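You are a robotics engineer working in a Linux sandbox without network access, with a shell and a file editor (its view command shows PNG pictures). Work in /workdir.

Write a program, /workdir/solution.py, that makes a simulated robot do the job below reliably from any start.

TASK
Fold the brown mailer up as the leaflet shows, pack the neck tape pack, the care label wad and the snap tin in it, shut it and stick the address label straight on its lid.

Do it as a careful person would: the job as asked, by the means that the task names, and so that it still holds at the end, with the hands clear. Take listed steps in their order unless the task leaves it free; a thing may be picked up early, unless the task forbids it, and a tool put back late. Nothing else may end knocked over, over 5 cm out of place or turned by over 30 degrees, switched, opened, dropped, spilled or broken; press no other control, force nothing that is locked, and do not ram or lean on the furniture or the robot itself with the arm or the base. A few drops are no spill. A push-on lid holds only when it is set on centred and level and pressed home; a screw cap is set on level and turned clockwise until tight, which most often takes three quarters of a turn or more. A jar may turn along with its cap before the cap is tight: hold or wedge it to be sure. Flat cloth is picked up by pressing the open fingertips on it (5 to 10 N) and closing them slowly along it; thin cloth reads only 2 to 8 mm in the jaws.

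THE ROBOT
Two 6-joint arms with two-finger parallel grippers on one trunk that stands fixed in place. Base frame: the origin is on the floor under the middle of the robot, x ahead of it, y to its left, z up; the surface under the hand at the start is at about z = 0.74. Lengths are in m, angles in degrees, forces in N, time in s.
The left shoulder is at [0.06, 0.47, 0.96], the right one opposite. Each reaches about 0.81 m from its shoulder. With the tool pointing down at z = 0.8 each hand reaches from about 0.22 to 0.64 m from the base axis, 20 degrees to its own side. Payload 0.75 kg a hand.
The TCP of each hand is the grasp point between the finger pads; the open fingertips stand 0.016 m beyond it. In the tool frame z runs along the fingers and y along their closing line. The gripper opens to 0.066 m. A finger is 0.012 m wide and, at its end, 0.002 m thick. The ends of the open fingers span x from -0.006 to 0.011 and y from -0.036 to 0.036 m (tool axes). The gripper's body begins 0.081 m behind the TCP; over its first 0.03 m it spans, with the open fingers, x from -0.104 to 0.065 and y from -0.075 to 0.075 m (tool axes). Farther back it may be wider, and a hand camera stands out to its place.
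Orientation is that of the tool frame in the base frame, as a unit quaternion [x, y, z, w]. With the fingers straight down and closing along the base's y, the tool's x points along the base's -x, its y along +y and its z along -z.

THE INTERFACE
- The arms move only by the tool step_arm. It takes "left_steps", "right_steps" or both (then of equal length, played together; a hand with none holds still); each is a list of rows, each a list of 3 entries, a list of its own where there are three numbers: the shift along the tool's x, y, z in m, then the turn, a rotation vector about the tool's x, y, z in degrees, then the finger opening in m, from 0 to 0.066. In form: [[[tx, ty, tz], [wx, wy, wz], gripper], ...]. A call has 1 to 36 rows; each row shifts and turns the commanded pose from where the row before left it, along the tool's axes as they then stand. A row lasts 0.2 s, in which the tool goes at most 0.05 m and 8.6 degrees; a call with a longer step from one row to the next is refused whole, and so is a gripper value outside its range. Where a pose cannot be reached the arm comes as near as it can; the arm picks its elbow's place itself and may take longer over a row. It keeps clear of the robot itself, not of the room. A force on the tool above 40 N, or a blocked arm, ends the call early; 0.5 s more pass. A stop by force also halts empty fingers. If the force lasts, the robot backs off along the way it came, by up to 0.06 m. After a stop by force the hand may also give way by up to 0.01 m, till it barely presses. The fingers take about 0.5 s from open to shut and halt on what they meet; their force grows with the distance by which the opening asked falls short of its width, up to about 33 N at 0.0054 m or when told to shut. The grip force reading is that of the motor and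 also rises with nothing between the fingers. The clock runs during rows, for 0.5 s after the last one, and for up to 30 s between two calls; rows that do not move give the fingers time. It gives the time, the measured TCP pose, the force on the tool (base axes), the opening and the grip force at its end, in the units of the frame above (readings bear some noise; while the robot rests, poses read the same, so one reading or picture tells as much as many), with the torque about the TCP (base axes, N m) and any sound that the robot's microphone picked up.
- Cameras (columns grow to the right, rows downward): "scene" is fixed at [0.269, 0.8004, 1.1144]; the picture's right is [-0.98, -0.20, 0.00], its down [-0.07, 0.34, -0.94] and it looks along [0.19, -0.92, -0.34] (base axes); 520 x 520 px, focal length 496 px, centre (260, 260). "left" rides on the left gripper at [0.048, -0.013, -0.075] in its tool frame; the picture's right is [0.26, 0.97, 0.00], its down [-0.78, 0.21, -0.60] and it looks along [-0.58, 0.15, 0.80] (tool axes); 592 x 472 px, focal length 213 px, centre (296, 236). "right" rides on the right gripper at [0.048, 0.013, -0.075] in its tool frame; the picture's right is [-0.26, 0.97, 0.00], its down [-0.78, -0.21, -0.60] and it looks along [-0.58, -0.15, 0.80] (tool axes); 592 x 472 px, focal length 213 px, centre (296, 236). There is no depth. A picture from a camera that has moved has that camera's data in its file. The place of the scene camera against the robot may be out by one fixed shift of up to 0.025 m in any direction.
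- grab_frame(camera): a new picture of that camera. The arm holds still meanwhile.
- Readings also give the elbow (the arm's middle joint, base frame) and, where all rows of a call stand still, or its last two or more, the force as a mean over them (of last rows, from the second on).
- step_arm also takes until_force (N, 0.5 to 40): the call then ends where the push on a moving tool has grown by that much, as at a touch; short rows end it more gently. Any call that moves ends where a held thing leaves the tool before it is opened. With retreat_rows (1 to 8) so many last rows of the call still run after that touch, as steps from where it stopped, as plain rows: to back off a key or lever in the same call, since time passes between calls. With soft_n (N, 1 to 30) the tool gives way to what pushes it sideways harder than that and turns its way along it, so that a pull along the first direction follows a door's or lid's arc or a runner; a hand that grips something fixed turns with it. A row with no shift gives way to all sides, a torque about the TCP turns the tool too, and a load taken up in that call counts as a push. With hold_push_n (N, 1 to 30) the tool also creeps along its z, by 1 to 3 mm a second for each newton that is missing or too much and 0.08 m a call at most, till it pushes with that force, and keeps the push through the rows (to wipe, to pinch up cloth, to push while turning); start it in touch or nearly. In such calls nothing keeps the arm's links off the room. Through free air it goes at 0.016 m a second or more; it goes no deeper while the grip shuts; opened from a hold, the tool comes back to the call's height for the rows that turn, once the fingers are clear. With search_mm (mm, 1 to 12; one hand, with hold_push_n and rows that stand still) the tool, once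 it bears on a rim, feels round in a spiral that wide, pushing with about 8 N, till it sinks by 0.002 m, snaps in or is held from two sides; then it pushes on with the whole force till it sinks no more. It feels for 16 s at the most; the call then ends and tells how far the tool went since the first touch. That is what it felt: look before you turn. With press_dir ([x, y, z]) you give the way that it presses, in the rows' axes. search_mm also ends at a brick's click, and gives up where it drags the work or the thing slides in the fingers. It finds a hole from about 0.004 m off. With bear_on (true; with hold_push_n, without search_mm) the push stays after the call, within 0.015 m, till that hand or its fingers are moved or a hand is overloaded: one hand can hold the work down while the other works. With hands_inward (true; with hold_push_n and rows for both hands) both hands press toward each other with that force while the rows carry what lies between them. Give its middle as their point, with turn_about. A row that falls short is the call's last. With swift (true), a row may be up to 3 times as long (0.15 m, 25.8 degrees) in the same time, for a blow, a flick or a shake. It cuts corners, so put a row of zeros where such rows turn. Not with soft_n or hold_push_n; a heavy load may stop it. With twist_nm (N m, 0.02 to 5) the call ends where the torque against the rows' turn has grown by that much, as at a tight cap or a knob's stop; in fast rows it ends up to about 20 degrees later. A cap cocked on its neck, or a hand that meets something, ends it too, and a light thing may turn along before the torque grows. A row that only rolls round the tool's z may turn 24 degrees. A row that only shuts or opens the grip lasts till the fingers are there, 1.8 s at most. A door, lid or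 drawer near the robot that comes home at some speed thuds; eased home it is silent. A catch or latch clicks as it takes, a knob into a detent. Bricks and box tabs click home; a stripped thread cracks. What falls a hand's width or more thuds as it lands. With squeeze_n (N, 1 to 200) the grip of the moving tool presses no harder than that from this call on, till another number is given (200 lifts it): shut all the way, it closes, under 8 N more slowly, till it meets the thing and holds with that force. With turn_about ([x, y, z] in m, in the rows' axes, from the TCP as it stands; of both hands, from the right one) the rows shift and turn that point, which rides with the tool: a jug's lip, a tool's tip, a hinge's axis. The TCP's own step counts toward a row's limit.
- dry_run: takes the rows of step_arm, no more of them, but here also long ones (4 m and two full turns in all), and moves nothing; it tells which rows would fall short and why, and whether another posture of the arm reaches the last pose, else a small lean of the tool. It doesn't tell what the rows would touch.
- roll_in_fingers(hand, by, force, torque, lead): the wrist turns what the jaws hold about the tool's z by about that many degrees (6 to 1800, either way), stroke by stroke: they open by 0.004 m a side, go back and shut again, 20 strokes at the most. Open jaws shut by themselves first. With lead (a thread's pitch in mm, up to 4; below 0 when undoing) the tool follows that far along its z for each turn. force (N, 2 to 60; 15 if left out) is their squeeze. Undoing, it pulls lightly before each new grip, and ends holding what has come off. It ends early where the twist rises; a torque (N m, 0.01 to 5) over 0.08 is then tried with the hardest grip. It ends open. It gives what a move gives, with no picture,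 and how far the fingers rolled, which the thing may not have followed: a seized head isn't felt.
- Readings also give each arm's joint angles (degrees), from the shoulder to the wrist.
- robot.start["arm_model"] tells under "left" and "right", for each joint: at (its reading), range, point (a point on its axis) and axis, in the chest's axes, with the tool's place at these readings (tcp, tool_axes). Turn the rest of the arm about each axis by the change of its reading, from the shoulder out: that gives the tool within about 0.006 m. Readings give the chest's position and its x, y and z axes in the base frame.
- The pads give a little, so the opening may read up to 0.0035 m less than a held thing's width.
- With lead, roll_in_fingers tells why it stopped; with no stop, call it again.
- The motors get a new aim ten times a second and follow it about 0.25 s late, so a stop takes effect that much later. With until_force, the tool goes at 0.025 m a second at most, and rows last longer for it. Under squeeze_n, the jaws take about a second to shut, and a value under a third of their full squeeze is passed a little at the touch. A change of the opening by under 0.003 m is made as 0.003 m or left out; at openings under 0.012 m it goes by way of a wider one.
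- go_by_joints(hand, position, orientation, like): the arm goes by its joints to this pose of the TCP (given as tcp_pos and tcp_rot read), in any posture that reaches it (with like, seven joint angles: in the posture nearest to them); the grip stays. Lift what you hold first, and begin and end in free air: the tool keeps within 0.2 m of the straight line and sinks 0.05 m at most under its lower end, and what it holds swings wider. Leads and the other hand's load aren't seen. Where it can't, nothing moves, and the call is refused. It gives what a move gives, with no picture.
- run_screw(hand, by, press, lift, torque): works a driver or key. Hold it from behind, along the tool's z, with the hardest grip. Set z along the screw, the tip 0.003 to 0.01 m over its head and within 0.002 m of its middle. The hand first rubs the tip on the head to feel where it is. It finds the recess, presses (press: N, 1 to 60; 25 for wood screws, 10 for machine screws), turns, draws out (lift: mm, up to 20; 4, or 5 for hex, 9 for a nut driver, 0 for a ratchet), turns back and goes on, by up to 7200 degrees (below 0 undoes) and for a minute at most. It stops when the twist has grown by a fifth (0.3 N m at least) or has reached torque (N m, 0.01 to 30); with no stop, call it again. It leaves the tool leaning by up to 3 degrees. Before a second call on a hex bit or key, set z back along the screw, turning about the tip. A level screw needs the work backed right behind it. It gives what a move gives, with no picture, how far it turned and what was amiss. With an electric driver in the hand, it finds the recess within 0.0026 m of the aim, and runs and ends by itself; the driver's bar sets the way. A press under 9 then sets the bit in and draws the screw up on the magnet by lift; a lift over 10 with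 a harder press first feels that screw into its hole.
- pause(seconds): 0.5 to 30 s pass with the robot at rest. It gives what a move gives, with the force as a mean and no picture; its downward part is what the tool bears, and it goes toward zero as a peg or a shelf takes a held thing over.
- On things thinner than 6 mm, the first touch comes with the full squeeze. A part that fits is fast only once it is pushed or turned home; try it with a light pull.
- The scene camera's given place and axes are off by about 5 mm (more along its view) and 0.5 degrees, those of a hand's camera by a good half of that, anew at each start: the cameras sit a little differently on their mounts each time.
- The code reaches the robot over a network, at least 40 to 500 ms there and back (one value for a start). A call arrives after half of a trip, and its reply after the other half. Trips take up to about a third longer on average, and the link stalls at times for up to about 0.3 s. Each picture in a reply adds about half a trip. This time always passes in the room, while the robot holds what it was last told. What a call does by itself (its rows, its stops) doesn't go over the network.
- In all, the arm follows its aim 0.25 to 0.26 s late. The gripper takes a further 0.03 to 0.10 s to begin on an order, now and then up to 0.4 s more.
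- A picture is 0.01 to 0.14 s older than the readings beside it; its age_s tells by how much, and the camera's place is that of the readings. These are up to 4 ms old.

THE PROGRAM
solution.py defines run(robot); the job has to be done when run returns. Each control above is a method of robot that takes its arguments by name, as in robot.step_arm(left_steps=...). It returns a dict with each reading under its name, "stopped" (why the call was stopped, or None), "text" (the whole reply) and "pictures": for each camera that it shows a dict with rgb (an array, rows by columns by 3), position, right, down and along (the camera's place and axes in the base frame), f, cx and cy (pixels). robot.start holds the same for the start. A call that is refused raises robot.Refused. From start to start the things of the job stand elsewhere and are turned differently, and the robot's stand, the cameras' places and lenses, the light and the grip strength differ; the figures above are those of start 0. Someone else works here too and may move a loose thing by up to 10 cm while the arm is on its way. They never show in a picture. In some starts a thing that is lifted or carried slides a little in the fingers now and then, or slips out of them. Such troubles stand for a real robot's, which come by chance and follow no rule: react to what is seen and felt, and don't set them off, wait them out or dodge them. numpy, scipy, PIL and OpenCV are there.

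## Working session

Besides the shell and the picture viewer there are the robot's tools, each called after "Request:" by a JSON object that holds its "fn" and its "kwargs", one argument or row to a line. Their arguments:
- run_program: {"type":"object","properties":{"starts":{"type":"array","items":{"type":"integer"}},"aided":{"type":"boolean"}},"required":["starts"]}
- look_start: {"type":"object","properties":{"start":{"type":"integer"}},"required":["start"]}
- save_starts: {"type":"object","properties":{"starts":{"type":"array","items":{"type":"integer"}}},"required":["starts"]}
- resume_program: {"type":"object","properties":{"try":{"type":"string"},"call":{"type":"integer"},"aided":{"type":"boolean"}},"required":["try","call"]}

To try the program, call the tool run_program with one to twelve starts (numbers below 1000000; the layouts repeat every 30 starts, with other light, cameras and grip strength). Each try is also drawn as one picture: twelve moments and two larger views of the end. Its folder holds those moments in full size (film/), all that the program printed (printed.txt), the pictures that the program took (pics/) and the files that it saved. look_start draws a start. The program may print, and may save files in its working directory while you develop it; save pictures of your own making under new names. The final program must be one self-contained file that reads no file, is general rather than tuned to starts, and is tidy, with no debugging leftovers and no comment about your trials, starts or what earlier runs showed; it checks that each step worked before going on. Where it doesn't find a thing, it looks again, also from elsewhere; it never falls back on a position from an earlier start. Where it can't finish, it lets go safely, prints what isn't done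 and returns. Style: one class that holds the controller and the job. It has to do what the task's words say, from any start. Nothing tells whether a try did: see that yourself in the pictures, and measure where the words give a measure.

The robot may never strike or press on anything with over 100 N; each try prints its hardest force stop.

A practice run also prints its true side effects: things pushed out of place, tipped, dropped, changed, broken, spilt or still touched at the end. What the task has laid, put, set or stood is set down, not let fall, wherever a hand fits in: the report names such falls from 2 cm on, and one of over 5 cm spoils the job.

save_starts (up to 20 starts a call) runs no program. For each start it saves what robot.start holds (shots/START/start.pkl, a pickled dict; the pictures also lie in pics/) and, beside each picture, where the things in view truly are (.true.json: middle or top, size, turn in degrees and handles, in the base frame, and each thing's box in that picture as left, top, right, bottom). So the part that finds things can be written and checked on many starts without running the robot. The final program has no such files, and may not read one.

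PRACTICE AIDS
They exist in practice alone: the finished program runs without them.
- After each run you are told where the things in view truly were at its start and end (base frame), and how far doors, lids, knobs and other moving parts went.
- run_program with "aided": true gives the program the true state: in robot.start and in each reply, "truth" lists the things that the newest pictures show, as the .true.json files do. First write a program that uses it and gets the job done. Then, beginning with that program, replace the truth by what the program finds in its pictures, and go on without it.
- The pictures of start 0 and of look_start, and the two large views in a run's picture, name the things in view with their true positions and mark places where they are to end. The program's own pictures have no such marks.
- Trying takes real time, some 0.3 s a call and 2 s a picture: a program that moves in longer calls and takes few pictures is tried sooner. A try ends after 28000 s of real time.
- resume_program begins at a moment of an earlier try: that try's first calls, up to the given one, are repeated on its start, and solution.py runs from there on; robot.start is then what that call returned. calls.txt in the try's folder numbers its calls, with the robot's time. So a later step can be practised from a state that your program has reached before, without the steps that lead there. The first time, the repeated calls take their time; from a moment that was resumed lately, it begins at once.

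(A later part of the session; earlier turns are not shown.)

```bash
cd /workdir && ls && wc -l src/* && cat src/a_head.py src/b1_arm.py
```

```text
dbg
design.py
dev.py
e29.py
e32.py
e33.py
e34.py
e35.py
e36.py
e37.py
e38.py
e39.py
e40.py
e41.py
e42.py
e43.py
e44.py
last.sh
lay.py
mk.sh
mock.py
mont.py
moves.pkl
off.py
old
pics
plan.py
runs
shots
solution.py
src
srch.py
start0
t1.py
t2.py
t3.py
t4.py
truth.py
views.pkl
wrap.py
  180 src/a_head.py
  233 src/b1_arm.py
   95 src/b2_room.py
  300 src/c_see.py
   42 src/d_job.py
  274 src/e_fold.py
   88 src/f_lid.py
   38 src/g_pack.py
   49 src/h_label.py
 1299 total
"""Folds a roll-end mailer, packs it, shuts it and labels it.

Lengths are in metres and angles in degrees. The box frame has its origin under
the middle of the mailer's floor, u toward the lid, v to the left and w up.
"""
import copy
import re
from collections import namedtuple

import cv2
import numpy as np
from scipy.ndimage import distance_transform_edt, map_coordinates
from scipy.spatial import cKDTree
from scipy.spatial.transform import Rotation

HANDS = ("left", "right")
SIDE = {"left": 1, "right": -1}
OTHER = {"left": "right", "right": "left"}
UP = np.array([0.0, 0.0, 1.0])
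DOWN = np.diag([-1.0, 1.0, -1.0])
TABLE = 0.74
PLINTH = (0.184, 0.86)  # the robot's plinth: below this height the hands keep ahead of this x
OPEN = 0.066
ROW_TIME = 0.2
NEAR = 0.02  # a camera sees nothing nearer than this

# The arm: links, joint ranges, stiffness (N m a degree) and where the fingertips end.
UPPER_ARM = np.array([0.06, 0.0, 0.3])
FOREARM = 0.3
HAND = 0.1997
TIP = 0.016
RANGES = np.array([[-173, 173], [-102, 68], [14, 176], [-173, 173], [-103, 124], [-173, 173]])
STIFFNESS = np.radians([130.0, 190.0, 230.0, 30.0, 60.0, 20.0])

# Spread of an arm's unknowns: joint zeros, joint give, joint play, camera shift and turn, foot shift and tilt.
ARM_SPREAD = np.array([1.0, 0.6, 0.6, 2.0, 2.0, 2.5] + [0.03, 0.08, 0.3, 0.3] + [0.1, 0.1]
                      + [0.0025] * 3 + [0.25] * 3 + [0.001] * 3 + [0.15] * 2)

CARD = 0.003
Aim = namedtuple("Aim", "p turn gap push", defaults=(None, (0.0, 0.0, 0.0)))
Panel = namedtuple("Panel", "parent hinge out outline")
Item = namedtuple("Item", "size berth tilt")

# Each item's length, width and height, its place across the box (mm), and its tilt as it is set down there.
ITEMS = {"neck tape pack": Item((70, 36, 17), -49, -18), "care label wad": Item((58, 28, 18), 53, 18),
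         "snap tin": Item((43, 43, 18), 4, 0)}


def rot(vector):
    """Rotation matrix of a rotation vector in degrees."""
    return cv2.Rodrigues(np.radians(np.asarray(vector, float)))[0]


def rotvec(matrix):
    return Rotation.from_matrix(matrix).as_rotvec(degrees=True)


def rx(angle):
    return rot([angle, 0, 0])


def ry(angle):
    return rot([0, angle, 0])


def rz(angle):
    return rot([0, 0, angle])


def unit(vector):
    vector = np.asarray(vector, float)
    return vector / (np.linalg.norm(vector, axis=-1, keepdims=True) + 1e-12)


def wrap(angle, period=360.0):
    return (angle + period / 2) % period - period / 2


def facing(heading, lean=0.0, roll=0.0):
    """Tool axes: fingers down and leant toward the heading; without roll the camera is on the lower side."""
    return rz(heading) @ ry(-lean) @ DOWN @ rz(roll)


def pointing(along, camera):
    """Tool axes from the way the fingers point and the side the camera is on."""
    z = unit(along)
    x = unit(camera - z * np.dot(camera, z))
    return np.column_stack([x, np.cross(z, x), z])


def pose(point, turn, gap=0.0, push=(0, 0, 0), finger=0):
    """An aim from millimetres: for the point between the fingertips, or for the tip of one finger (1 or -1)."""
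    return Aim((np.array(point) - finger * turn[:, 1] * gap / 2) / 1000, turn, gap / 1000, np.array(push, float))


def moved(aim, turn, shift):
    return Aim(turn @ aim.p + shift, turn @ aim.turn, aim.gap, turn @ aim.push)


def pushing(aim, *force):
    return aim._replace(push=np.array(force, float))


def shifted(aim, shift):
    return aim._replace(p=aim.p + shift)


def drawn_back(aim, distance):
    return aim._replace(p=aim.p - aim.turn[:, 2] * distance, push=np.zeros(3))


def sin(angle):
    return np.sin(np.radians(angle))


def cos(angle):
    return np.cos(np.radians(angle))


def mailer_panels():
    """The blank as it lies flat: each panel's parent, hinge, way out from the hinge and outline (mm)."""
    def mirrored(half):
        return half + [(u, -v) for u, v in half[::-1]]

    panels = {
        "floor": (None, (0, 0), (1, 0), mirrored([(-56.6, 93.2), (56.6, 93.2)])),
        "front": ("floor", (-56.6, 0), (-1, 0),
                  mirrored([(-109.3, 0.1), (-112.3, 7.3), (-119.6, 10.3), (-119.6, 90), (-56.6, 90)])),
        "back": ("floor", (56.6, 0), (1, 0), mirrored([(56.6, 90), (119.6, 90)])),
        "lid": ("back", (119.6, 0), (1, 0), mirrored([(119.6, 82.3), (229, 82.3)])),
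        "tuck": ("lid", (229, 0), (1, 0), mirrored([(229, 77.6), (268.7, 77.6), (281.4, 72.3), (286.7, 59.6)])),
    }
    ear = [(59.7, 90), (59.7, 139.7), (62.7, 142.7), (101.8, 142.7), (116.8, 115.9), (116.8, 90)]
    inner = [(53.9, 163.2), (51, 224.7), (39, 224.7), (38, 227.5), (20, 227.5), (19, 224.7)]
    wing = [(122, 81.6), (126.5, 98.3), (136, 111.6), (149, 122.8), (166, 136.3), (204.2, 136.3), (223.1, 83),
            (223.1, 81.6)]
    sided = {
        "front ear": ("front", 90, [(-u, v) for u, v in ear]),
        "back ear": ("back", 90, ear),
        "outer": ("floor", 93.2, [(-58.1, 93.2), (-58.1, 156.3), (58.1, 156.3), (58.1, 93.2)]),
        "top": ("outer", 156.3, [(-53.9, 156.3), (-53.9, 163.2), (53.9, 163.2), (53.9, 156.3)]),
        "inner": ("top", 163.2, inner + [(-u, v) for u, v in inner[::-1]]),
        "wing": ("lid", 81.6, wing),
    }
    for hand, side in SIDE.items():
        for name, (parent, hinge, outline) in sided.items():
            parent = f"{hand} {parent}" if parent in sided else parent
            panels[f"{hand} {name}"] = (parent, (0, side * hinge), (0, side), [(u, side * v) for u, v in outline])
    return {name: Panel(parent, np.array([*hinge, 500 * CARD]) / 1000, np.array([*out, 0.0]), np.array(outline) / 1000)
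            for name, (parent, hinge, out, outline) in panels.items()}


def block(xs, ys, behind, step=15):
    """Points all over a block of the gripper (mm; tool axes, from the fingertips)."""
    spans = [np.linspace(a, b, max(2, round((b - a) / step) + 1)) for a, b in (xs, ys, behind)]
    return np.stack(np.meshgrid(*spans), -1).reshape(-1, 3) * (0.001, 0.001, -0.001)


def finger_edges():
    """Points along the four edges of the finger on the +y side (tool axes, from its tip)."""
    behind = np.r_[0:56:4, 60:90:8]
    width = np.interp(behind, (0, 14, 40, 55, 70), (7, 8.5, 21, 28, 24))
    faces = (behind / 16, np.interp(behind, (0, 40, 55), (2.5, 21, 25)))
    return np.vstack([np.c_[2 + side * width, face, -behind] for side in (-1, 1) for face in faces]) / 1000


FINGER = finger_edges()
GRIPPER_BODY = np.vstack([block((-30, 30), (-75, 75), (97, 112)), block((-35, 30), (-30, 30), (125, 230), 30),
                          block((-110, -50), (-25, 25), (112, 150), 20), block((45, 65), (-25, 25), (83, 105), 20)])
PANELS = mailer_panels()
SLOTS = [np.array([(17.5, 84.6), (41.5, 84.6), (41.5, 89.3), (17.5, 89.3)]) * (su, sv) / 1000
         for su in (1, -1) for sv in (1, -1)]
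LID_PINCH = pose((170, 66, 1.5), pointing((-sin(33), -cos(33), 0), np.array([1.0, 0, 0])))
FRONT_PINCH = pose((-100, 40, 1.5), pointing((cos(12), -sin(12), 0), np.array([0, 1.0, 0])))


class Setback(Exception):
    """A step did not work and could not be mended."""


class MailerJob:
    def __init__(self, robot):
        self.robot = robot
        self.reading = robot.start
        self.shoulder = {h: np.array(robot.start["arm_model"][h]["point"][1]) + robot.start["chest position"]
                         for h in HANDS}
        self.errors = {h: np.zeros(len(ARM_SPREAD)) for h in HANDS}
        self.mount, self.command, self.aim, self.planned = {}, {}, {}, {}
        self.slack = {h: np.zeros(6) for h in HANDS}
        self.trim = {h: np.zeros((2, 6)) for h in HANDS}
        for h in HANDS:
            p, turn = self.read_pose(h)
            picture = robot.start["pictures"][h]
            self.mount[h] = (turn.T @ (picture["position"] - p), turn.T @ self.given_axes(picture))
            self.take_over(h, OPEN)
        self.box = np.zeros(3)
        self.angles = dict.fromkeys(PANELS, 0.0)
        self.scene_pose = None
        self.prepare_model()

    # ---------------------------------------------------------------- kinematics

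    def chain(self, hand, q):
        """Joint axes, points on them, and the TCP's place and axes for these joint angles."""
        s, shoulder = -SIDE[hand], self.shoulder[hand]
        waist = rz(s * q[0])
        upper = waist @ ry(q[1])
        fore = upper @ ry(q[2])
        elbow = shoulder + upper @ UPPER_ARM
        wrist = elbow + fore[:, 2] * FOREARM
        pitch = fore @ rz(s * q[3]) @ ry(q[4])
        turn = pitch @ rz(s * q[5])
        axes = np.array([s * UP, upper[:, 1], upper[:, 1], s * fore[:, 2], pitch[:, 1], s * turn[:, 2]])
        return axes, np.array([shoulder, shoulder, elbow, wrist, wrist, wrist]), wrist + turn[:, 2] * HAND, turn

    def solve(self, hand, p, turn, near=None):
        """Joint angles that put the TCP there, or None where it is too far."""
        s = -SIDE[hand]
        wrist = p - turn[:, 2] * HAND - self.shoulder[hand]
        upper, offset = np.linalg.norm(UPPER_ARM), np.arctan2(UPPER_ARM[0], UPPER_ARM[2])
        cosine = (wrist @ wrist - upper ** 2 - FOREARM ** 2) / (2 * upper * FOREARM)
        if abs(cosine) > 1:
            return None
        bend = np.arccos(cosine)
        lean = np.arctan2(np.hypot(*wrist[:2]), wrist[2]) - np.arctan2(FOREARM * np.sin(bend), upper + FOREARM * cosine)
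        waist, q1, q2 = np.degrees([np.arctan2(wrist[1], wrist[0]), lean - offset, bend + offset])
        m = (rz(waist) @ ry(q1 + q2)).T @ turn
        a, b, c = np.degrees([np.arctan2(m[1, 2], m[0, 2]), np.arccos(np.clip(m[2, 2], -1, 1)),
                              np.arctan2(m[2, 1], -m[2, 0])])
        ways = [np.array([s * waist, q1, q2, s * a, b, s * c]),
                np.array([s * waist, q1, q2, wrap(s * a + 180), -b, wrap(s * c + 180)])]
        return ways[0] if near is None else min(ways, key=lambda q: abs(wrap(q - near)).sum())

    def load(self, hand, q):
        """The torque that the arm's own weight puts on each joint."""
        axes, points, _, turn = self.chain(hand, q)
        masses = ((1, 0.8, 0.25 * points[1] + 0.75 * points[2]), (2, 0.75, (points[2] + points[3]) / 2),
                  (4, 0.75, points[3] + 0.085 * turn[:, 2]))
        torque = np.zeros(6)
        for last, mass, middle in masses:
            arm = middle - points
            torque[:last + 1] += (9.8 * mass * (arm[:, 0] * axes[:, 1] - arm[:, 1] * axes[:, 0]))[:last + 1]
        return torque

    def joint_errors(self, hand, q, errors):
        torque = self.load(hand, q)
        shift = errors[:6].copy()
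        shift[1:5] += errors[6:10] * torque[1:5]
        shift[3:5] += errors[10:12] * np.tanh(torque[3:5] / 0.05)
        return shift

    def true_pose(self, hand, q, errors=None):
        """Where the TCP truly is at these joint readings."""
        errors = self.errors[hand] if errors is None else errors
        p, turn = self.chain(hand, q + self.joint_errors(hand, q, errors))[2:]
        tilt = rot([*errors[21:23], 0])
        return self.shoulder[hand] + errors[18:21] + tilt @ (p - self.shoulder[hand]), tilt @ turn

    def joints_for(self, hand, tip, turn, near=None):
        """The joint readings at which the fingertips truly stand there, or None out of reach."""
        errors = self.errors[hand]
        back = rot([*errors[21:23], 0]).T
        p = self.shoulder[hand] + back @ (tip - TIP * turn[:, 2] - self.shoulder[hand] - errors[18:21])
        q = self.solve(hand, p, back @ turn, near)
        if q is None:
            return None
        q = q - self.joint_errors(hand, q, errors)
        return q if np.all((q > RANGES[:, 0]) & (q < RANGES[:, 1])) else None

    def read_pose(self, hand):
        turn = Rotation.from_quat(self.reading[f"{hand}_tcp_rot"]).as_matrix()
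        return np.array(self.reading[f"{hand}_tcp_pos"]), turn

    def joints(self, hand):
        coarse = np.delete(self.reading[f"{hand}_joint angles"], 2)
        fine = self.solve(hand, *self.read_pose(hand), coarse)
        return coarse if fine is None or abs(fine - coarse).max() > 1 else (fine + coarse) / 2

    def tip(self, hand):
        """The true place of the fingertips and the tool's axes."""
        p, turn = self.true_pose(hand, self.joints(hand))
        return p + TIP * turn[:, 2], turn

    # ---------------------------------------------------------------- motion

    def send(self, rows, **options):
        self.reading = self.robot.step_arm(**{f"{hand}_steps": steps for hand, steps in rows.items()}, **options)
        self.clicks += self.reading["text"].count("click")

    def take_over(self, hand, gap):
        """Carries on from the measured pose, which is what the robot commands after a stop."""
        self.command[hand] = self.read_pose(hand)
        self.aim[hand] = Aim(*self.tip(hand), gap)
        self.planned[hand] = self.joints(hand)

    def jump(self, hand, tip, turn):
        """Goes by the joints to a pose in free air, which also pins down the commanded pose."""
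        q = self.joints_for(hand, tip, turn)
        p, axes = self.chain(hand, q)[2:]
        self.reading = self.robot.go_by_joints(hand=hand, position=p.tolist(), like=np.insert(q, 2, 0).tolist(),
                                               orientation=Rotation.from_matrix(axes).as_quat().tolist())
        self.take_over(hand, self.aim[hand].gap)
        if not self.reading["stopped"]:
            self.command[hand] = (p, axes)

    def lead(self, hand, q, slack):
        """How far the command has to lead each joint against its friction and sag."""
        torque = self.load(hand, q)
        friction = np.array([0.19, 0.5 + 0.08 * abs(torque[1]), 0.45, 0.18, 0.27, 0.17])
        sag = np.array([0, 0.2, 0.17, 0, 0.1, 0]) + np.array([0, 0.17, 0, 0.8, 0.55, 0]) * torque
        share = (slack + 1) / 2
        return slack * friction - sag + (1 - share) * self.trim[hand][0] + share * self.trim[hand][1]

    def give(self, hand, q, aim):
        """How far the command has to lie beyond each joint for the fingertips to push as the aim asks."""
        axes, points = self.chain(hand, q)[:2]
        return np.cross(axes, aim.p - points) @ np.asarray(aim.push) / STIFFNESS

    def rows_to(self, hand, aims):
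        """Rows of step_arm that take the hand through these aims, one row each."""
        poses, q, slack = [], self.planned[hand], self.slack[hand]
        wanted = q + self.give(hand, q, self.aim[hand])
        for aim in aims:
            before, q = q, self.joints_for(hand, aim.p, aim.turn, q)
            if q is None or abs(q - before).max() > 60:
                raise Setback(f"the {hand} hand cannot reach {np.round(aim.p, 3)}")
            before, wanted = wanted, q + self.give(hand, q, aim)
            slack = np.clip(slack + (wanted - before) / 0.08, -1, 1)
            poses.append((*self.chain(hand, wanted + self.lead(hand, q, slack))[2:], aim.gap))
        rows, (p, turn) = [], self.command[hand]
        for goal, axes, gap in poses:
            shift, spin = turn.T @ (goal - p), rotvec(turn.T @ axes)
            scale = max(1.0, np.linalg.norm(shift) / 0.049, np.linalg.norm(spin) / 8.5)
            rows.append([(shift / scale).tolist(), (spin / scale).tolist(), float(gap)])
            p, turn = p + turn @ shift / scale, turn @ rot(spin / scale)
        return rows, (p, turn), q, slack

    def move(self, paths, speed=0.12, spin=35.0, wait=0, free=True, carrying=False, **options):
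        """Takes the hands through their aims together, in straight lines. Returns False after a stop.

        Springy card between the fingers can look like a lost load, so that only counts when carrying."""
        paths = {h: [path] if isinstance(path, Aim) else list(path) for h, path in paths.items()}
        steps, last = {h: [] for h in paths}, {h: self.aim[h] for h in paths}
        for i in range(max(map(len, paths.values()))):
            goals = {h: path[min(i, len(path) - 1)] for h, path in paths.items()}
            turns = {h: rotvec(last[h].turn.T @ goals[h].turn) for h in paths}
            count = max(max(np.linalg.norm(goals[h].p - last[h].p) / speed, np.linalg.norm(turns[h]) / spin)
                        for h in paths)
            count = max(1, int(np.ceil(count / ROW_TIME - 1e-6)))
            for h, goal in goals.items():
                a, gap = last[h], last[h].gap if goal.gap is None else goal.gap
                steps[h] += [Aim(a.p + (goal.p - a.p) * t, a.turn @ rot(turns[h] * t), gap,
                                 np.add(a.push, np.subtract(goal.push, a.push) * t))
                             for t in np.arange(1, count + 1) / count]
                last[h] = steps[h][-1]
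        for h in paths:
            steps[h] += [last[h]] * wait
            self.rows_to(h, steps[h][::2] + steps[h][-1:])
        first = 0
        while first < max(map(len, steps.values())):
            plans = {h: self.rows_to(h, steps[h][first:first + 36]) for h in paths}
            self.send({h: plan[0] for h, plan in plans.items()}, **options)
            for h, (rows, self.command[h], self.planned[h], self.slack[h]) in plans.items():
                self.aim[h] = steps[h][first + len(rows) - 1]
            if not self.reading["stopped"]:
                first += 36
                continue
            self.after_stop(paths)
            row = re.search(r"row (\d+).*left the tool", self.reading["stopped"])
            if carrying or not row:
                return False
            first = min(first + int(row[1]), max(map(len, steps.values())) - 1)
        if free:
            for h in paths:
                self.learn_friction(h, 0.4)
        return True

    def after_stop(self, hands):
        for h in hands:
            self.take_over(h, self.aim[h].gap)

    def learn_friction(self, hand, gain):
        miss = self.planned[hand] - self.joints(hand)
        for row, way in enumerate((-1, 1)):
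            driven = self.slack[hand] * way > 0.99
            self.trim[hand][row] = np.clip(self.trim[hand][row] + gain * miss * driven, -1.0, 1.0)

    def settle(self, *hands, within=0.0012, tries=3):
        """Nudges the joints until the fingertips stand at their aims."""
        for _ in range(tries):
            off = [h for h in hands if np.linalg.norm(self.tip(h)[0] - self.aim[h].p) > within]
            if not off:
                return
            for h in off:
                self.learn_friction(h, 0.5)
                self.planned[h] = self.joints(h)
            self.move({h: self.aim[h] for h in off}, wait=1)

    def relax(self, hand):
        """Takes the lead against friction out of the command, so that the joints do not creep."""
        self.slack[hand] = np.zeros(6)
        rows, self.command[hand] = self.rows_to(hand, [self.aim[hand]])[:2]
        self.send({hand: rows})

    def grip(self, hand, gap, wait=2, **options):
        """Works the fingers alone and returns the opening that they reach (both in millimetres)."""
        gap = gap / 1000
        self.aim[hand] = self.aim[hand]._replace(gap=gap)
        self.send({hand: [[[0, 0, 0], [0, 0, 0], gap]] * wait}, **options)
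        if self.reading["stopped"]:
            self.after_stop([hand])
        return 1000 * self.reading[f"{hand}_finger_gap"]
```

```bash
cd /workdir && cat src/b2_room.py src/c_see.py src/d_job.py
```

```text
    # ---------------------------------------------------------------- clearances

    def placed(self, aim, side, box=None):
        """An aim in the room, from one in the box frame that is written for work on the left side."""
        box, mirror = self.box if box is None else box, np.diag([1, side, 1])
        return moved(Aim(mirror @ aim.p, mirror @ aim.turn @ mirror, aim.gap, mirror @ aim.push), rz(box[2]), (*box[:2], TABLE))

    def play(self, hand, *aims, **options):
        """Takes a hand through aims in the box frame; they are written for the left hand and mirrored for the right."""
        return self.move({hand: [self.placed(aim, SIDE[hand]) for aim in aims]}, **options)

    def play_both(self, left, right, **options):
        return self.move({h: [self.placed(aim, SIDE[h]) for aim in aims] for h, aims in zip(HANDS, (left, right))},
                         **options)

    def press_on(self, hand, aim, force=14, above=0.06):
        """Brings the fingers down on flat card and leaves them pressing. Returns the aim that they press at."""
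        aim = shifted(aim, UP * (CARD - self.hull(aim, FINGER)[:, 2].min()))
        self.reach(hand, drawn_back(aim, above))
        self.play(hand, shifted(aim, UP * 0.004), speed=0.08)
        self.play(hand, pushing(aim, 0, 0, -force), speed=0.02, free=False, wait=1)
        self.relax(hand)
        return pushing(aim, 0, 0, -force)

    def let_up(self, *hands, back=0.06):
        self.move({h: pushing(shifted(self.aim[h], UP * 0.006), 0, 0, 0) for h in hands}, speed=0.02, free=False)
        self.move({h: drawn_back(self.aim[h], back) for h in hands})

    def riding(self, aim, panel, angles):
        """Where an aim on the flat blank goes with its panel."""
        return moved(aim, *self.folded(angles)[panel])

    def on_panel(self, hand, panel):
        """The aim on the flat blank that the hand has now, if it rides with this panel."""
        turn, shift = self.folded(self.angles, self.box)[panel]
        return self.placed(moved(self.aim[hand], turn.T, -turn.T @ shift - UP * TABLE), SIDE[hand], np.zeros(3))

    @staticmethod
    def hull(aim, fingers=FINGER[FINGER[:, 2] < -0.025], body=GRIPPER_BODY):
        """Points on the gripper's hull, all but the ends of the fingers."""
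        fingers = fingers + (0, aim.gap / 2, 0)
        return aim.p + np.vstack([fingers, fingers * (1, -1, 1), body]) @ aim.turn.T

    def touching(self, aim, panel, angles, inside=False):
        """The aim, moved square to a panel until the fingers just touch its outer (or inner) face."""
        turn, shift = self.folded(angles)[panel]
        flat = (self.hull(aim, FINGER, np.zeros((0, 3))) - shift) @ turn
        cells = np.clip(flat[:, :2] * 2000 + (300.5, 500.5), 0, 999).astype(int)
        heights = flat[self.cover[cells[:, 0], cells[:, 1]] == list(PANELS).index(panel) + 1, 2]
        return shifted(aim, turn[:, 2] * (CARD - heights.min() if inside else -heights.max()))

    def card_points(self, angles, box=None):
        """Points all over the mailer when it is folded so."""
        return self.place_points(self.folded(angles, box), *self.face)

    def comfort(self, hand, aim):
        """How far, in degrees, the arm stays from its joint stops and awkward postures at this aim."""
        q = self.joints_for(hand, aim.p, aim.turn)
        hull = self.hull(aim)
        if q is None or hull[hull[:, 2] < PLINTH[1], 0].min(initial=1) < PLINTH[0] or hull[:, 2].min() < TABLE + 0.006:
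            return -1.0
        if self.obstacles.query(hull, distance_upper_bound=0.02)[0].min() < 0.015:
            return -2.0
        return min((q - RANGES[:, 0]).min(), (RANGES[:, 1] - q).min(), q[2] - 25, q[4] - 8)

    def travel(self, hand, goal):
        """Goes to an aim in free air by turning the joints, swerving toward the resting place as far as needed."""
        rest = self.rest_aim(hand)
        first, last, home = self.planned[hand], *(self.joints_for(hand, aim.p, aim.turn) for aim in (goal, rest))
        if last is None:
            raise Setback(f"the {hand} hand cannot reach {np.round(goal.p, 3)}")
        things = cKDTree(np.vstack([self.card_points(self.angles, self.box), self.obstacles.data,
                                    self.hull(self.aim[OTHER[hand]])]))

        def room(aim):
            hull = self.hull(aim, FINGER[::3])
            return min(things.query(hull, distance_upper_bound=0.04)[0].min(), 0.03, hull[:, 2].min() - TABLE,
                       np.maximum(hull[:, 0] - PLINTH[0], hull[:, 2] - PLINTH[1]).min() + 0.02)

        routes = []
        for pull in (0.0, 0.2, 0.4, 0.7, 1.0):
            corners = [first, *(q + pull * (home - q) * (1, 1, 1, 1, 1, 0.5) for q in (first, last)), last]
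            aims = []
            for a, b in zip(corners, corners[1:]):
                for q in np.linspace(a, b, int(np.ceil(max(abs(b - a) / (4, 4, 5, 7, 7, 7.5)))) + 1)[1:]:
                    p, turn = self.true_pose(hand, q)
                    aims.append(Aim(p + TIP * turn[:, 2], turn, goal.gap))
            routes.append((min(map(room, aims + [goal])), -pull, aims + [goal]))
            if routes[-1][0] > min(room(goal), room(self.aim[hand])) - 0.003:
                break
        return self.move({hand: max(routes, key=lambda route: route[:2])[2]}, speed=0.24, spin=42)

    def reach(self, hand, aim):
        return self.travel(hand, self.placed(aim, SIDE[hand]))
    # ---------------------------------------------------------------- the mailer's shape

    def prepare_model(self):
        """Sample points along all panel edges, and a map of which panel covers each place of the blank."""
        self.cover = np.zeros((1000, 1000), np.uint8)
        points, normals, owners = [], [], []
        outlines = [(i, panel.outline, 1) for i, panel in enumerate(PANELS.values())] + [(0, s, -1) for s in SLOTS]
        for index, outline, way in outlines:
            corners = np.round((outline[:, ::-1] * 2000 + (500, 300)) * 16).astype(np.int32)
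            cv2.fillPoly(self.cover, [corners], index + 1 if way > 0 else 0, shift=4)
            way *= np.sign(cv2.contourArea(outline.astype(np.float32), True))
            for a, b in zip(outline, np.roll(outline, -1, 0)):
                length = np.linalg.norm(b - a)
                if length > 0.006:
                    along = (b - a) / length
                    for x in np.linspace(0.002, length - 0.002, int(length / 0.003)):
                        points.append([*(a + along * x), CARD / 2])
                        normals.append([way * along[1], -way * along[0], 0])
                        owners.append(index)
        self.edge = (np.array(points), np.array(normals), np.array(owners))
        cells = np.argwhere(self.cover[::14, ::14]) * 14
        inside = np.c_[(cells - (300, 500)) / 2000, np.full(len(cells), CARD / 2)]
        self.face = (np.vstack([inside, points[::2]]), np.r_[self.cover[tuple(cells.T)] - 1, owners[::2]])

    @staticmethod
    def folded(angles, box=None):
        """For each panel the rotation and shift that take the flat blank's points to the box frame (or the room)."""
        frames = {}
        for name, panel in PANELS.items():
            if panel.parent is None:
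                tilt, heel = ry(angles.get("floor", 0.0)), PANELS["back"].hinge
                shift = heel - tilt @ heel + UP * angles.get("lift", 0.0) / 1000
                frames[name] = (tilt, shift) if box is None else (rz(box[2]) @ tilt, rz(box[2]) @ shift + (*box[:2], TABLE))
                continue
            turn, shift = frames[panel.parent]
            fold = rot(np.array([panel.out[1], -panel.out[0], 0]) * angles.get(name, 0.0))
            frames[name] = (turn @ fold, shift + turn @ (panel.hinge - fold @ panel.hinge))
        return frames

    def depth_of_card(self, frames, eye, rays):
        """How far along each ray the nearest panel lies (inf where there is none), and which it is."""
        nearest, which = np.full(len(rays), np.inf), np.full(len(rays), -1)
        for index, (turn, shift) in enumerate(frames.values()):
            start, way = turn.T @ (eye - shift), rays @ turn
            for height in (0.0, CARD):
                reach = (height - start[2]) / np.where(abs(way[:, 2]) < 1e-6, 1e-6, way[:, 2])
                cell = np.clip((start[:2] + way[:, :2] * reach[:, None]) * 2000 + (300.5, 500.5), 0, 999).astype(int)
                hit = (self.cover[cell[:, 0], cell[:, 1]] == index + 1) & (reach > 0) & (reach < nearest)
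                nearest[hit], which[hit] = reach[hit], index
        return nearest, which

    def to_room(self, point):
        return np.array([*self.box[:2], TABLE]) + rz(self.box[2]) @ np.asarray(point, float)

    def to_box(self, point):
        return (point - np.array([*self.box[:2], TABLE])) @ rz(self.box[2])

    # ---------------------------------------------------------------- pictures

    @staticmethod
    def given_axes(picture):
        return Rotation.from_matrix(np.stack([picture[k] for k in ("right", "down", "along")], 1)).as_matrix()

    def camera_pose(self, view, errors=None):
        hand = view["camera"]
        if hand == "scene":
            return self.scene_pose or (view["position"], self.given_axes(view))
        errors = self.errors[hand] if errors is None else errors
        p, turn = self.true_pose(hand, view["q"], errors)
        place, axes = self.mount[hand]
        return p + turn @ (place + errors[12:15]), turn @ rot(errors[15:18]) @ axes

    def look(self, camera):
        """A new picture with the camera's true pose and the layers that the fits need."""
        view = dict(self.robot.grab_frame(camera=camera)["pictures"][camera], camera=camera)
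        if camera in HANDS:
            place, axes = self.mount[camera]
            turn = self.given_axes(view) @ axes.T
            q = self.solve(camera, view["position"] - turn @ place, turn, self.joints(camera))
            view["q"] = self.joints(camera) if q is None else q
        view["pose"] = self.camera_pose(view)
        return self.with_layers(view)

    @staticmethod
    def with_layers(view):
        rgb = cv2.GaussianBlur(view["rgb"].astype(np.float32), (0, 0), 0.7)
        dark = cv2.morphologyEx((rgb.max(-1) < 60).astype(np.uint8), cv2.MORPH_OPEN, np.ones((7, 7), np.uint8))
        view.update(blue=rgb[..., 2], brown=(rgb[..., 0] - rgb[..., 2]) / (rgb.sum(-1) + 30),
                    dark=cv2.dilate(dark, np.ones((7, 7), np.uint8)))
        grey = np.percentile(view["brown"][view["dark"] == 0], 15) if (view["dark"] == 0).any() else 0.0
        view["card"] = np.clip((view["brown"] - grey - 0.085) / 0.03, -1, 1) * (view["dark"] == 0)
        return view

    @staticmethod
    def project(view, points, pose=None):
        """Pixels (column, row) and depth of points in the room."""
        eye, axes = pose or view["pose"]
        local = (points - eye) @ axes
        pixels = view["f"] * local[..., :2] / np.maximum(local[..., 2:], 1e-3) + (view["cx"] - 0.5, view["cy"] - 0.5)
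        return pixels, local[..., 2]

    @staticmethod
    def rays(view, pixels, pose=None):
        flat = (np.asarray(pixels, float) - (view["cx"] - 0.5, view["cy"] - 0.5)) / view["f"]
        return unit(np.concatenate([flat, np.ones_like(flat[..., :1])], -1) @ (pose or view["pose"])[1].T)

    @staticmethod
    def sample(layer, pixels, order=1):
        return map_coordinates(layer, [pixels[..., 1], pixels[..., 0]], order=order, mode="nearest")

    def in_sight(self, view, pixels, depth, margin=3):
        rows, columns = view["dark"].shape
        return (depth > 0.02) & np.all((pixels > margin) & (pixels < (columns - margin - 1, rows - margin - 1)), -1)

    def place_points(self, frames, points, owners):
        turns, shifts = (np.array(part) for part in zip(*frames.values()))
        return np.einsum("nij,nj->ni", turns[owners], points) + shifts[owners]

    def match_outline(self, view, frames, radius, pose=None):
        """Finds the card's outline against its background within so many pixels of where the model has it."""
        pose = pose or view["pose"]
        points, normals, owners = self.edge

        def seen(flat):
            return self.project(view, self.place_points(frames, flat, owners), pose)

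        pixels, depth = seen(points)
        across = unit(seen(points + np.cross(normals, UP) * 1e-4)[0] - pixels)[:, ::-1] * (-1, 1)
        across *= np.sign(((seen(points + normals * 1e-4)[0] - pixels) * across).sum(1))[:, None]
        points = points + np.sign(((seen(points + UP * 1e-4)[0] - pixels) * across).sum(1))[:, None] * UP * CARD / 2
        pixels, depth = seen(points)
        keep = self.in_sight(view, pixels, depth)
        for gap in (1.2, 3.0):
            beside = self.rays(view, pixels + across * gap, pose)
            keep &= np.isinf(self.depth_of_card(frames, pose[0], beside)[0])
        points, owners, pixels, across = points[keep], owners[keep], pixels[keep], across[keep]
        steps = np.arange(-radius - 3, radius + 3.01, 0.5)
        line = pixels[:, None] + across[:, None] * steps[:, None]
        blue, brown, dark = self.sample(view["blue"], line), self.sample(view["brown"], line), self.sample(view["dark"], line, 0)
        slope, steps = blue[:, 7:-5] - blue[:, 5:-7], steps[6:-6]
        fading = np.maximum(brown[:, :-12] - brown[:, 12:], brown[:, 2:-10] - brown[:, 8:-4])
        score = slope * (fading > 0.04) * (dark[:, 6:-6] == 0) * (1 - 0.3 * abs(steps) / radius)
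        each, best = np.arange(len(score)), score.argmax(1)
        found = (score[each, best] > 4) & (best > 0) & (best < len(steps) - 1)
        best = np.clip(best, 1, len(steps) - 2)
        a, b, c = (slope[each, best + k] for k in (-1, 0, 1))
        offset = steps[best] + 0.5 * np.clip(0.5 * (a - c) / np.minimum(a - 2 * b + c, -1e-6), -1, 1)
        return points[found], owners[found], (pixels + across * offset[:, None])[found], across[found]

    @staticmethod
    def adjust(misfit, x, spread, noise=None, rounds=3, prior=None):
        """Gauss-Newton with a prior; with a noise level the misfits are weighed robustly. Gives x and its information."""
        prior = np.zeros(len(x)) if prior is None else prior
        for _ in range(rounds):
            r = misfit(x)
            slopes = np.stack([(misfit(x + step) - r) / 0.01 for step in np.diag(spread * 0.01)], 1)
            weight = np.ones(len(r)) if noise is None else 1 / (1 + (r / noise) ** 2) / (2 * noise) ** 2
            information = slopes.T @ (slopes * weight[:, None]) + np.eye(len(x))
            x = x - spread * np.linalg.solve(information, slopes.T @ (weight * r) + (x - prior) / spread)
        return x, information / np.outer(spread, spread)

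    def fit_camera(self, view, spread, radii=(16, 12, 8, 5, 3, 2)):
        """The camera's pose as the mailer's outline tells it, with its information, or None."""
        frames, (eye, axes) = self.folded(self.angles, self.box), view["pose"]
        x = np.zeros(6)
        for radius in radii:
            points, owners, pixels, across = self.match_outline(view, frames, radius, (eye + x[:3], rot(x[3:]) @ axes))
            if len(points) < 60:
                return None
            placed = self.place_points(frames, points, owners)

            def misfit(y):
                return ((self.project(view, placed, (eye + y[:3], rot(y[3:]) @ axes))[0] - pixels) * across).sum(1)

            x, information = self.adjust(misfit, x, np.repeat(spread, 3), radius / 4, 4)
        if np.median(abs(misfit(x))) > 0.45:
            return None
        return eye + x[:3], rot(x[3:]) @ axes, information

    def fit_mailer(self, views, names=(), shift=0.004, give=10.0, radii=(10, 6, 3, 2)):
        """Refines the mailer's place and the named folds from its outline. Returns how well each is known."""
        start = np.r_[self.box, [self.angles[n] for n in names]]
        spread = np.r_[shift, shift, shift * 400, np.full(len(names), give)]
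        x = start.copy()

        def frames_at(y):
            return self.folded({**self.angles, **dict(zip(names, y[3:]))}, y[:3])

        for radius in radii:
            matches = [self.match_outline(view, frames_at(x), radius) for view in views]

            def misfit(y):
                frames = frames_at(y)
                return np.concatenate([((self.project(view, self.place_points(frames, points, owners))[0] - pixels)
                                        * across).sum(1) for view, (points, owners, pixels, across) in zip(views, matches)])

            x, information = self.adjust(misfit, x, spread, max(radius / 4, 0.7), prior=start)
        self.box = x[:3]
        self.angles.update(zip(names, x[3:]))
        return np.sqrt(np.diag(np.linalg.inv(information)))

    def silhouette(self, view, frames, names=PANELS):
        """Which pixels these panels cover."""
        eye, axes = view["pose"]
        mask = np.zeros(view["dark"].shape, np.uint8)
        for name in names:
            turn, shift = frames[name]
            outline = PANELS[name].outline
            local = (np.c_[outline, np.full(len(outline), CARD / 2)] @ turn.T + shift - eye) @ axes
            corners = []
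            for a, b in zip(local, np.roll(local, -1, 0)):
                if a[2] > NEAR:
                    corners.append(a)
                if (a[2] > NEAR) != (b[2] > NEAR):
                    corners.append(a + (b - a) * (NEAR - a[2]) / (b[2] - a[2]))
            if corners:
                corners = np.array(corners)
                pixels = view["f"] * corners[:, :2] / corners[:, 2:] + (view["cx"] - 0.5, view["cy"] - 0.5)
                cv2.fillPoly(mask, [np.round(pixels * 4).astype(np.int32)], 1, shift=2)
        return mask

    def agreement(self, views, angles, box):
        """Brown pixels less other pixels under the mailer's silhouette."""
        frames = self.folded(angles, box)
        return sum(float(view["card"][self.silhouette(view, frames) > 0].sum()) for view in views)

    def scan_folds(self, views, ranges, step=5.0):
        """Rough folds from the silhouette: each named fold is tried over its range, twice round."""
        for name, (low, high) in list(ranges.items()) * min(2, len(ranges)):
            tried = np.arange(low, high + step / 2, step)
            scores = np.array([self.agreement(views, {**self.angles, name: angle}, self.box) for angle in tried])
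            self.angles[name] = tried[np.argmax(scores - 3 * abs(tried - self.angles.get(name, 0.0)))]

    # ---------------------------------------------------------------- finding the blank and calibrating on it

    def top_view(self, view, layer, corner, size, cell, height):
        """A layer of the picture as seen from above on a level plane, and where it is in sight."""
        x, y = np.meshgrid(corner[0] + cell * np.arange(size[0]), corner[1] + cell * np.arange(size[1]), indexing="ij")
        pixels, depth = self.project(view, np.stack([x, y, np.full_like(x, height)], -1))
        maps = np.clip(pixels, -10, 2000).astype(np.float32)
        return cv2.remap(layer, maps, None, cv2.INTER_LINEAR), self.in_sight(view, pixels, depth)

    def find_blank(self, views):
        """Rough place of the flat blank: where its shape covers the most brown and the least of the table."""
        corner, cell, evidence = np.array([-0.2, -0.8]), 0.004, np.zeros((320, 400), np.float32)
        for view in views:
            brown, seen = self.top_view(view, view["brown"], corner, evidence.shape, cell, TABLE + CARD)
            seen &= self.top_view(view, view["dark"], corner, evidence.shape, cell, TABLE + CARD)[0] == 0
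            if seen[80:220, 100:300].sum() > 500:
                low, high = np.percentile(brown[80:220, 100:300][seen[80:220, 100:300]], (15, 97))
                evidence += seen * np.clip((brown - (low + high) / 2) / max(high - low, 0.05) * 4, -1, 1)
        best = (-np.inf,)
        for yaw in range(-180, 180, 3):
            shape = np.zeros((161, 161), np.float32)
            for panel in PANELS.values():
                cv2.fillPoly(shape, [np.round((panel.outline @ rz(yaw)[:2, :2].T / cell + 80)[:, ::-1]).astype(np.int32)], 1)
            shape = 2 * shape - cv2.dilate(shape, np.ones((9, 9), np.uint8))
            _, score, _, (column, row) = cv2.minMaxLoc(cv2.matchTemplate(evidence, shape, cv2.TM_CCORR))
            best = max(best, (score / (shape > 0).sum(), *(corner + cell * (np.array([row, column]) + 80)), yaw))
        self.box = np.array(best[1:])
        return best[0] > 0.6

    def sight_on_blank(self, view, spread):
        """Notes with the picture where the camera stood against the blank."""
        fit = self.fit_camera(view, spread)
        if fit is None:
            return False
        back = np.kron(np.eye(2), rz(-self.box[2]))
        doubt = back @ np.linalg.inv(fit[2]) @ back.T + np.diag([0.0003] * 3 + [0.06] * 3) ** 2
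        view["sighting"] = (self.to_box(fit[0]), rz(-self.box[2]) @ fit[1], np.linalg.inv(np.linalg.cholesky(doubt)))
        return True

    def calibrate(self, views):
        """Solves for both arms' errors and the blank's place from the sightings. Returns each one's misfit."""
        n = len(ARM_SPREAD)
        known = {}

        def misfit(x):
            parts = []
            for index, view in enumerate(views):
                errors = x[:n] if view["camera"] == "left" else x[n:2 * n]
                key = (index, errors.tobytes())
                if key not in known:
                    known[key] = self.camera_pose(view, errors)
                eye, axes = known[key]
                place, turn, weight = view["sighting"]
                back = rz(-x[-1])
                skew = np.degrees(cv2.Rodrigues(back @ axes @ turn.T)[0].ravel())
                parts.append(weight @ np.r_[back @ (eye - (*x[-3:-1], TABLE)) - place, skew])
            return np.concatenate(parts)

        x = np.r_[self.errors["left"], self.errors["right"], self.box]
        spread = np.r_[ARM_SPREAD, ARM_SPREAD, 0.05, 0.05, 10]
        x = self.adjust(misfit, x, spread, rounds=2, prior=np.r_[np.zeros(2 * n), self.box])[0]
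        self.errors, self.box = {"left": x[:n], "right": x[n:2 * n]}, x[-3:]
        for h in HANDS:
            p, turn = self.true_pose(h, self.planned[h])
            self.aim[h] = self.aim[h]._replace(p=p + TIP * turn[:, 2], turn=turn)
        return np.linalg.norm(misfit(x).reshape(-1, 6), axis=1)

    # ---------------------------------------------------------------- the job

    def facing(self, hand, heading, lean=0.0, roll=0.0):
        """Tool axes: fingers down and leant toward the heading, the camera on the side they lean away from."""
        return rz(heading) @ ry(-lean) @ DOWN @ rz(roll)

    def rest_aim(self, hand):
        return Aim(np.array([0.33, SIDE[hand] * 0.36, 0.98]), facing(-SIDE[hand] * 40), OPEN)

    def survey(self):
        """Finds the blank, and uses its known shape to learn where the hands and cameras truly are."""
        for h in sorted(HANDS, key=lambda h: -SIDE[h] * self.aim[h].p[1]):
            self.jump(h, np.array([0.33, SIDE[h] * 0.2, 1.0]), self.facing(h, -SIDE[h] * 25, -8))
        self.move({h: self.aim[h]._replace(gap=0.0) for h in HANDS}, wait=2)
        views = [self.look(h) for h in HANDS]
        if not self.find_blank(views):
            raise Setback("the mailer was not found")
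        self.move({h: self.rest_aim(h) for h in HANDS}, speed=0.2)
        scene = self.look("scene")
        sightings = []
        for h in HANDS:
            s = SIDE[h]
            for u, v, w, heading, lean, roll in ((0.10, 0.05, 0.20, 30, 0, 0), (0.09, -0.02, 0.11, 50, 25, 0),
                                                 (0.04, 0.04, 0.07, 60, 12, 70), (0.02, 0.10, 0.10, 60, -5, 20),
                                                 (0.0, 0.06, 0.08, 60, 10, -45), (0.08, 0.13, 0.06, 50, 15, 80),
                                                 (-0.03, 0.10, 0.13, 70, 20, -20)):
                tip = self.to_room((u, s * v, w))
                for extra in (0, 8, 16, 24, 32):
                    turn = self.facing(h, -s * heading, lean + extra, s * -roll)
                    q = self.joints_for(h, tip, turn)
                    if q is not None and q[2] > 25 and q[1] < 62:
                        self.move({h: Aim(tip, turn)}, speed=0.18, spin=40, wait=1)
                        view = self.look(h)
                        if self.sight_on_blank(view, (0.01, 3.0)):
                            sightings.append(view)
                        break
            self.move({h: [Aim(self.aim[h].p * (1, 1, 0) + (0, 0, 0.93), self.aim[h].turn), self.rest_aim(h)]}, speed=0.2)
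        misfits = self.calibrate(sightings)
        print(len(sightings), np.round(misfits, 1))
        self.sightings = sightings
        self.scene0 = scene
```

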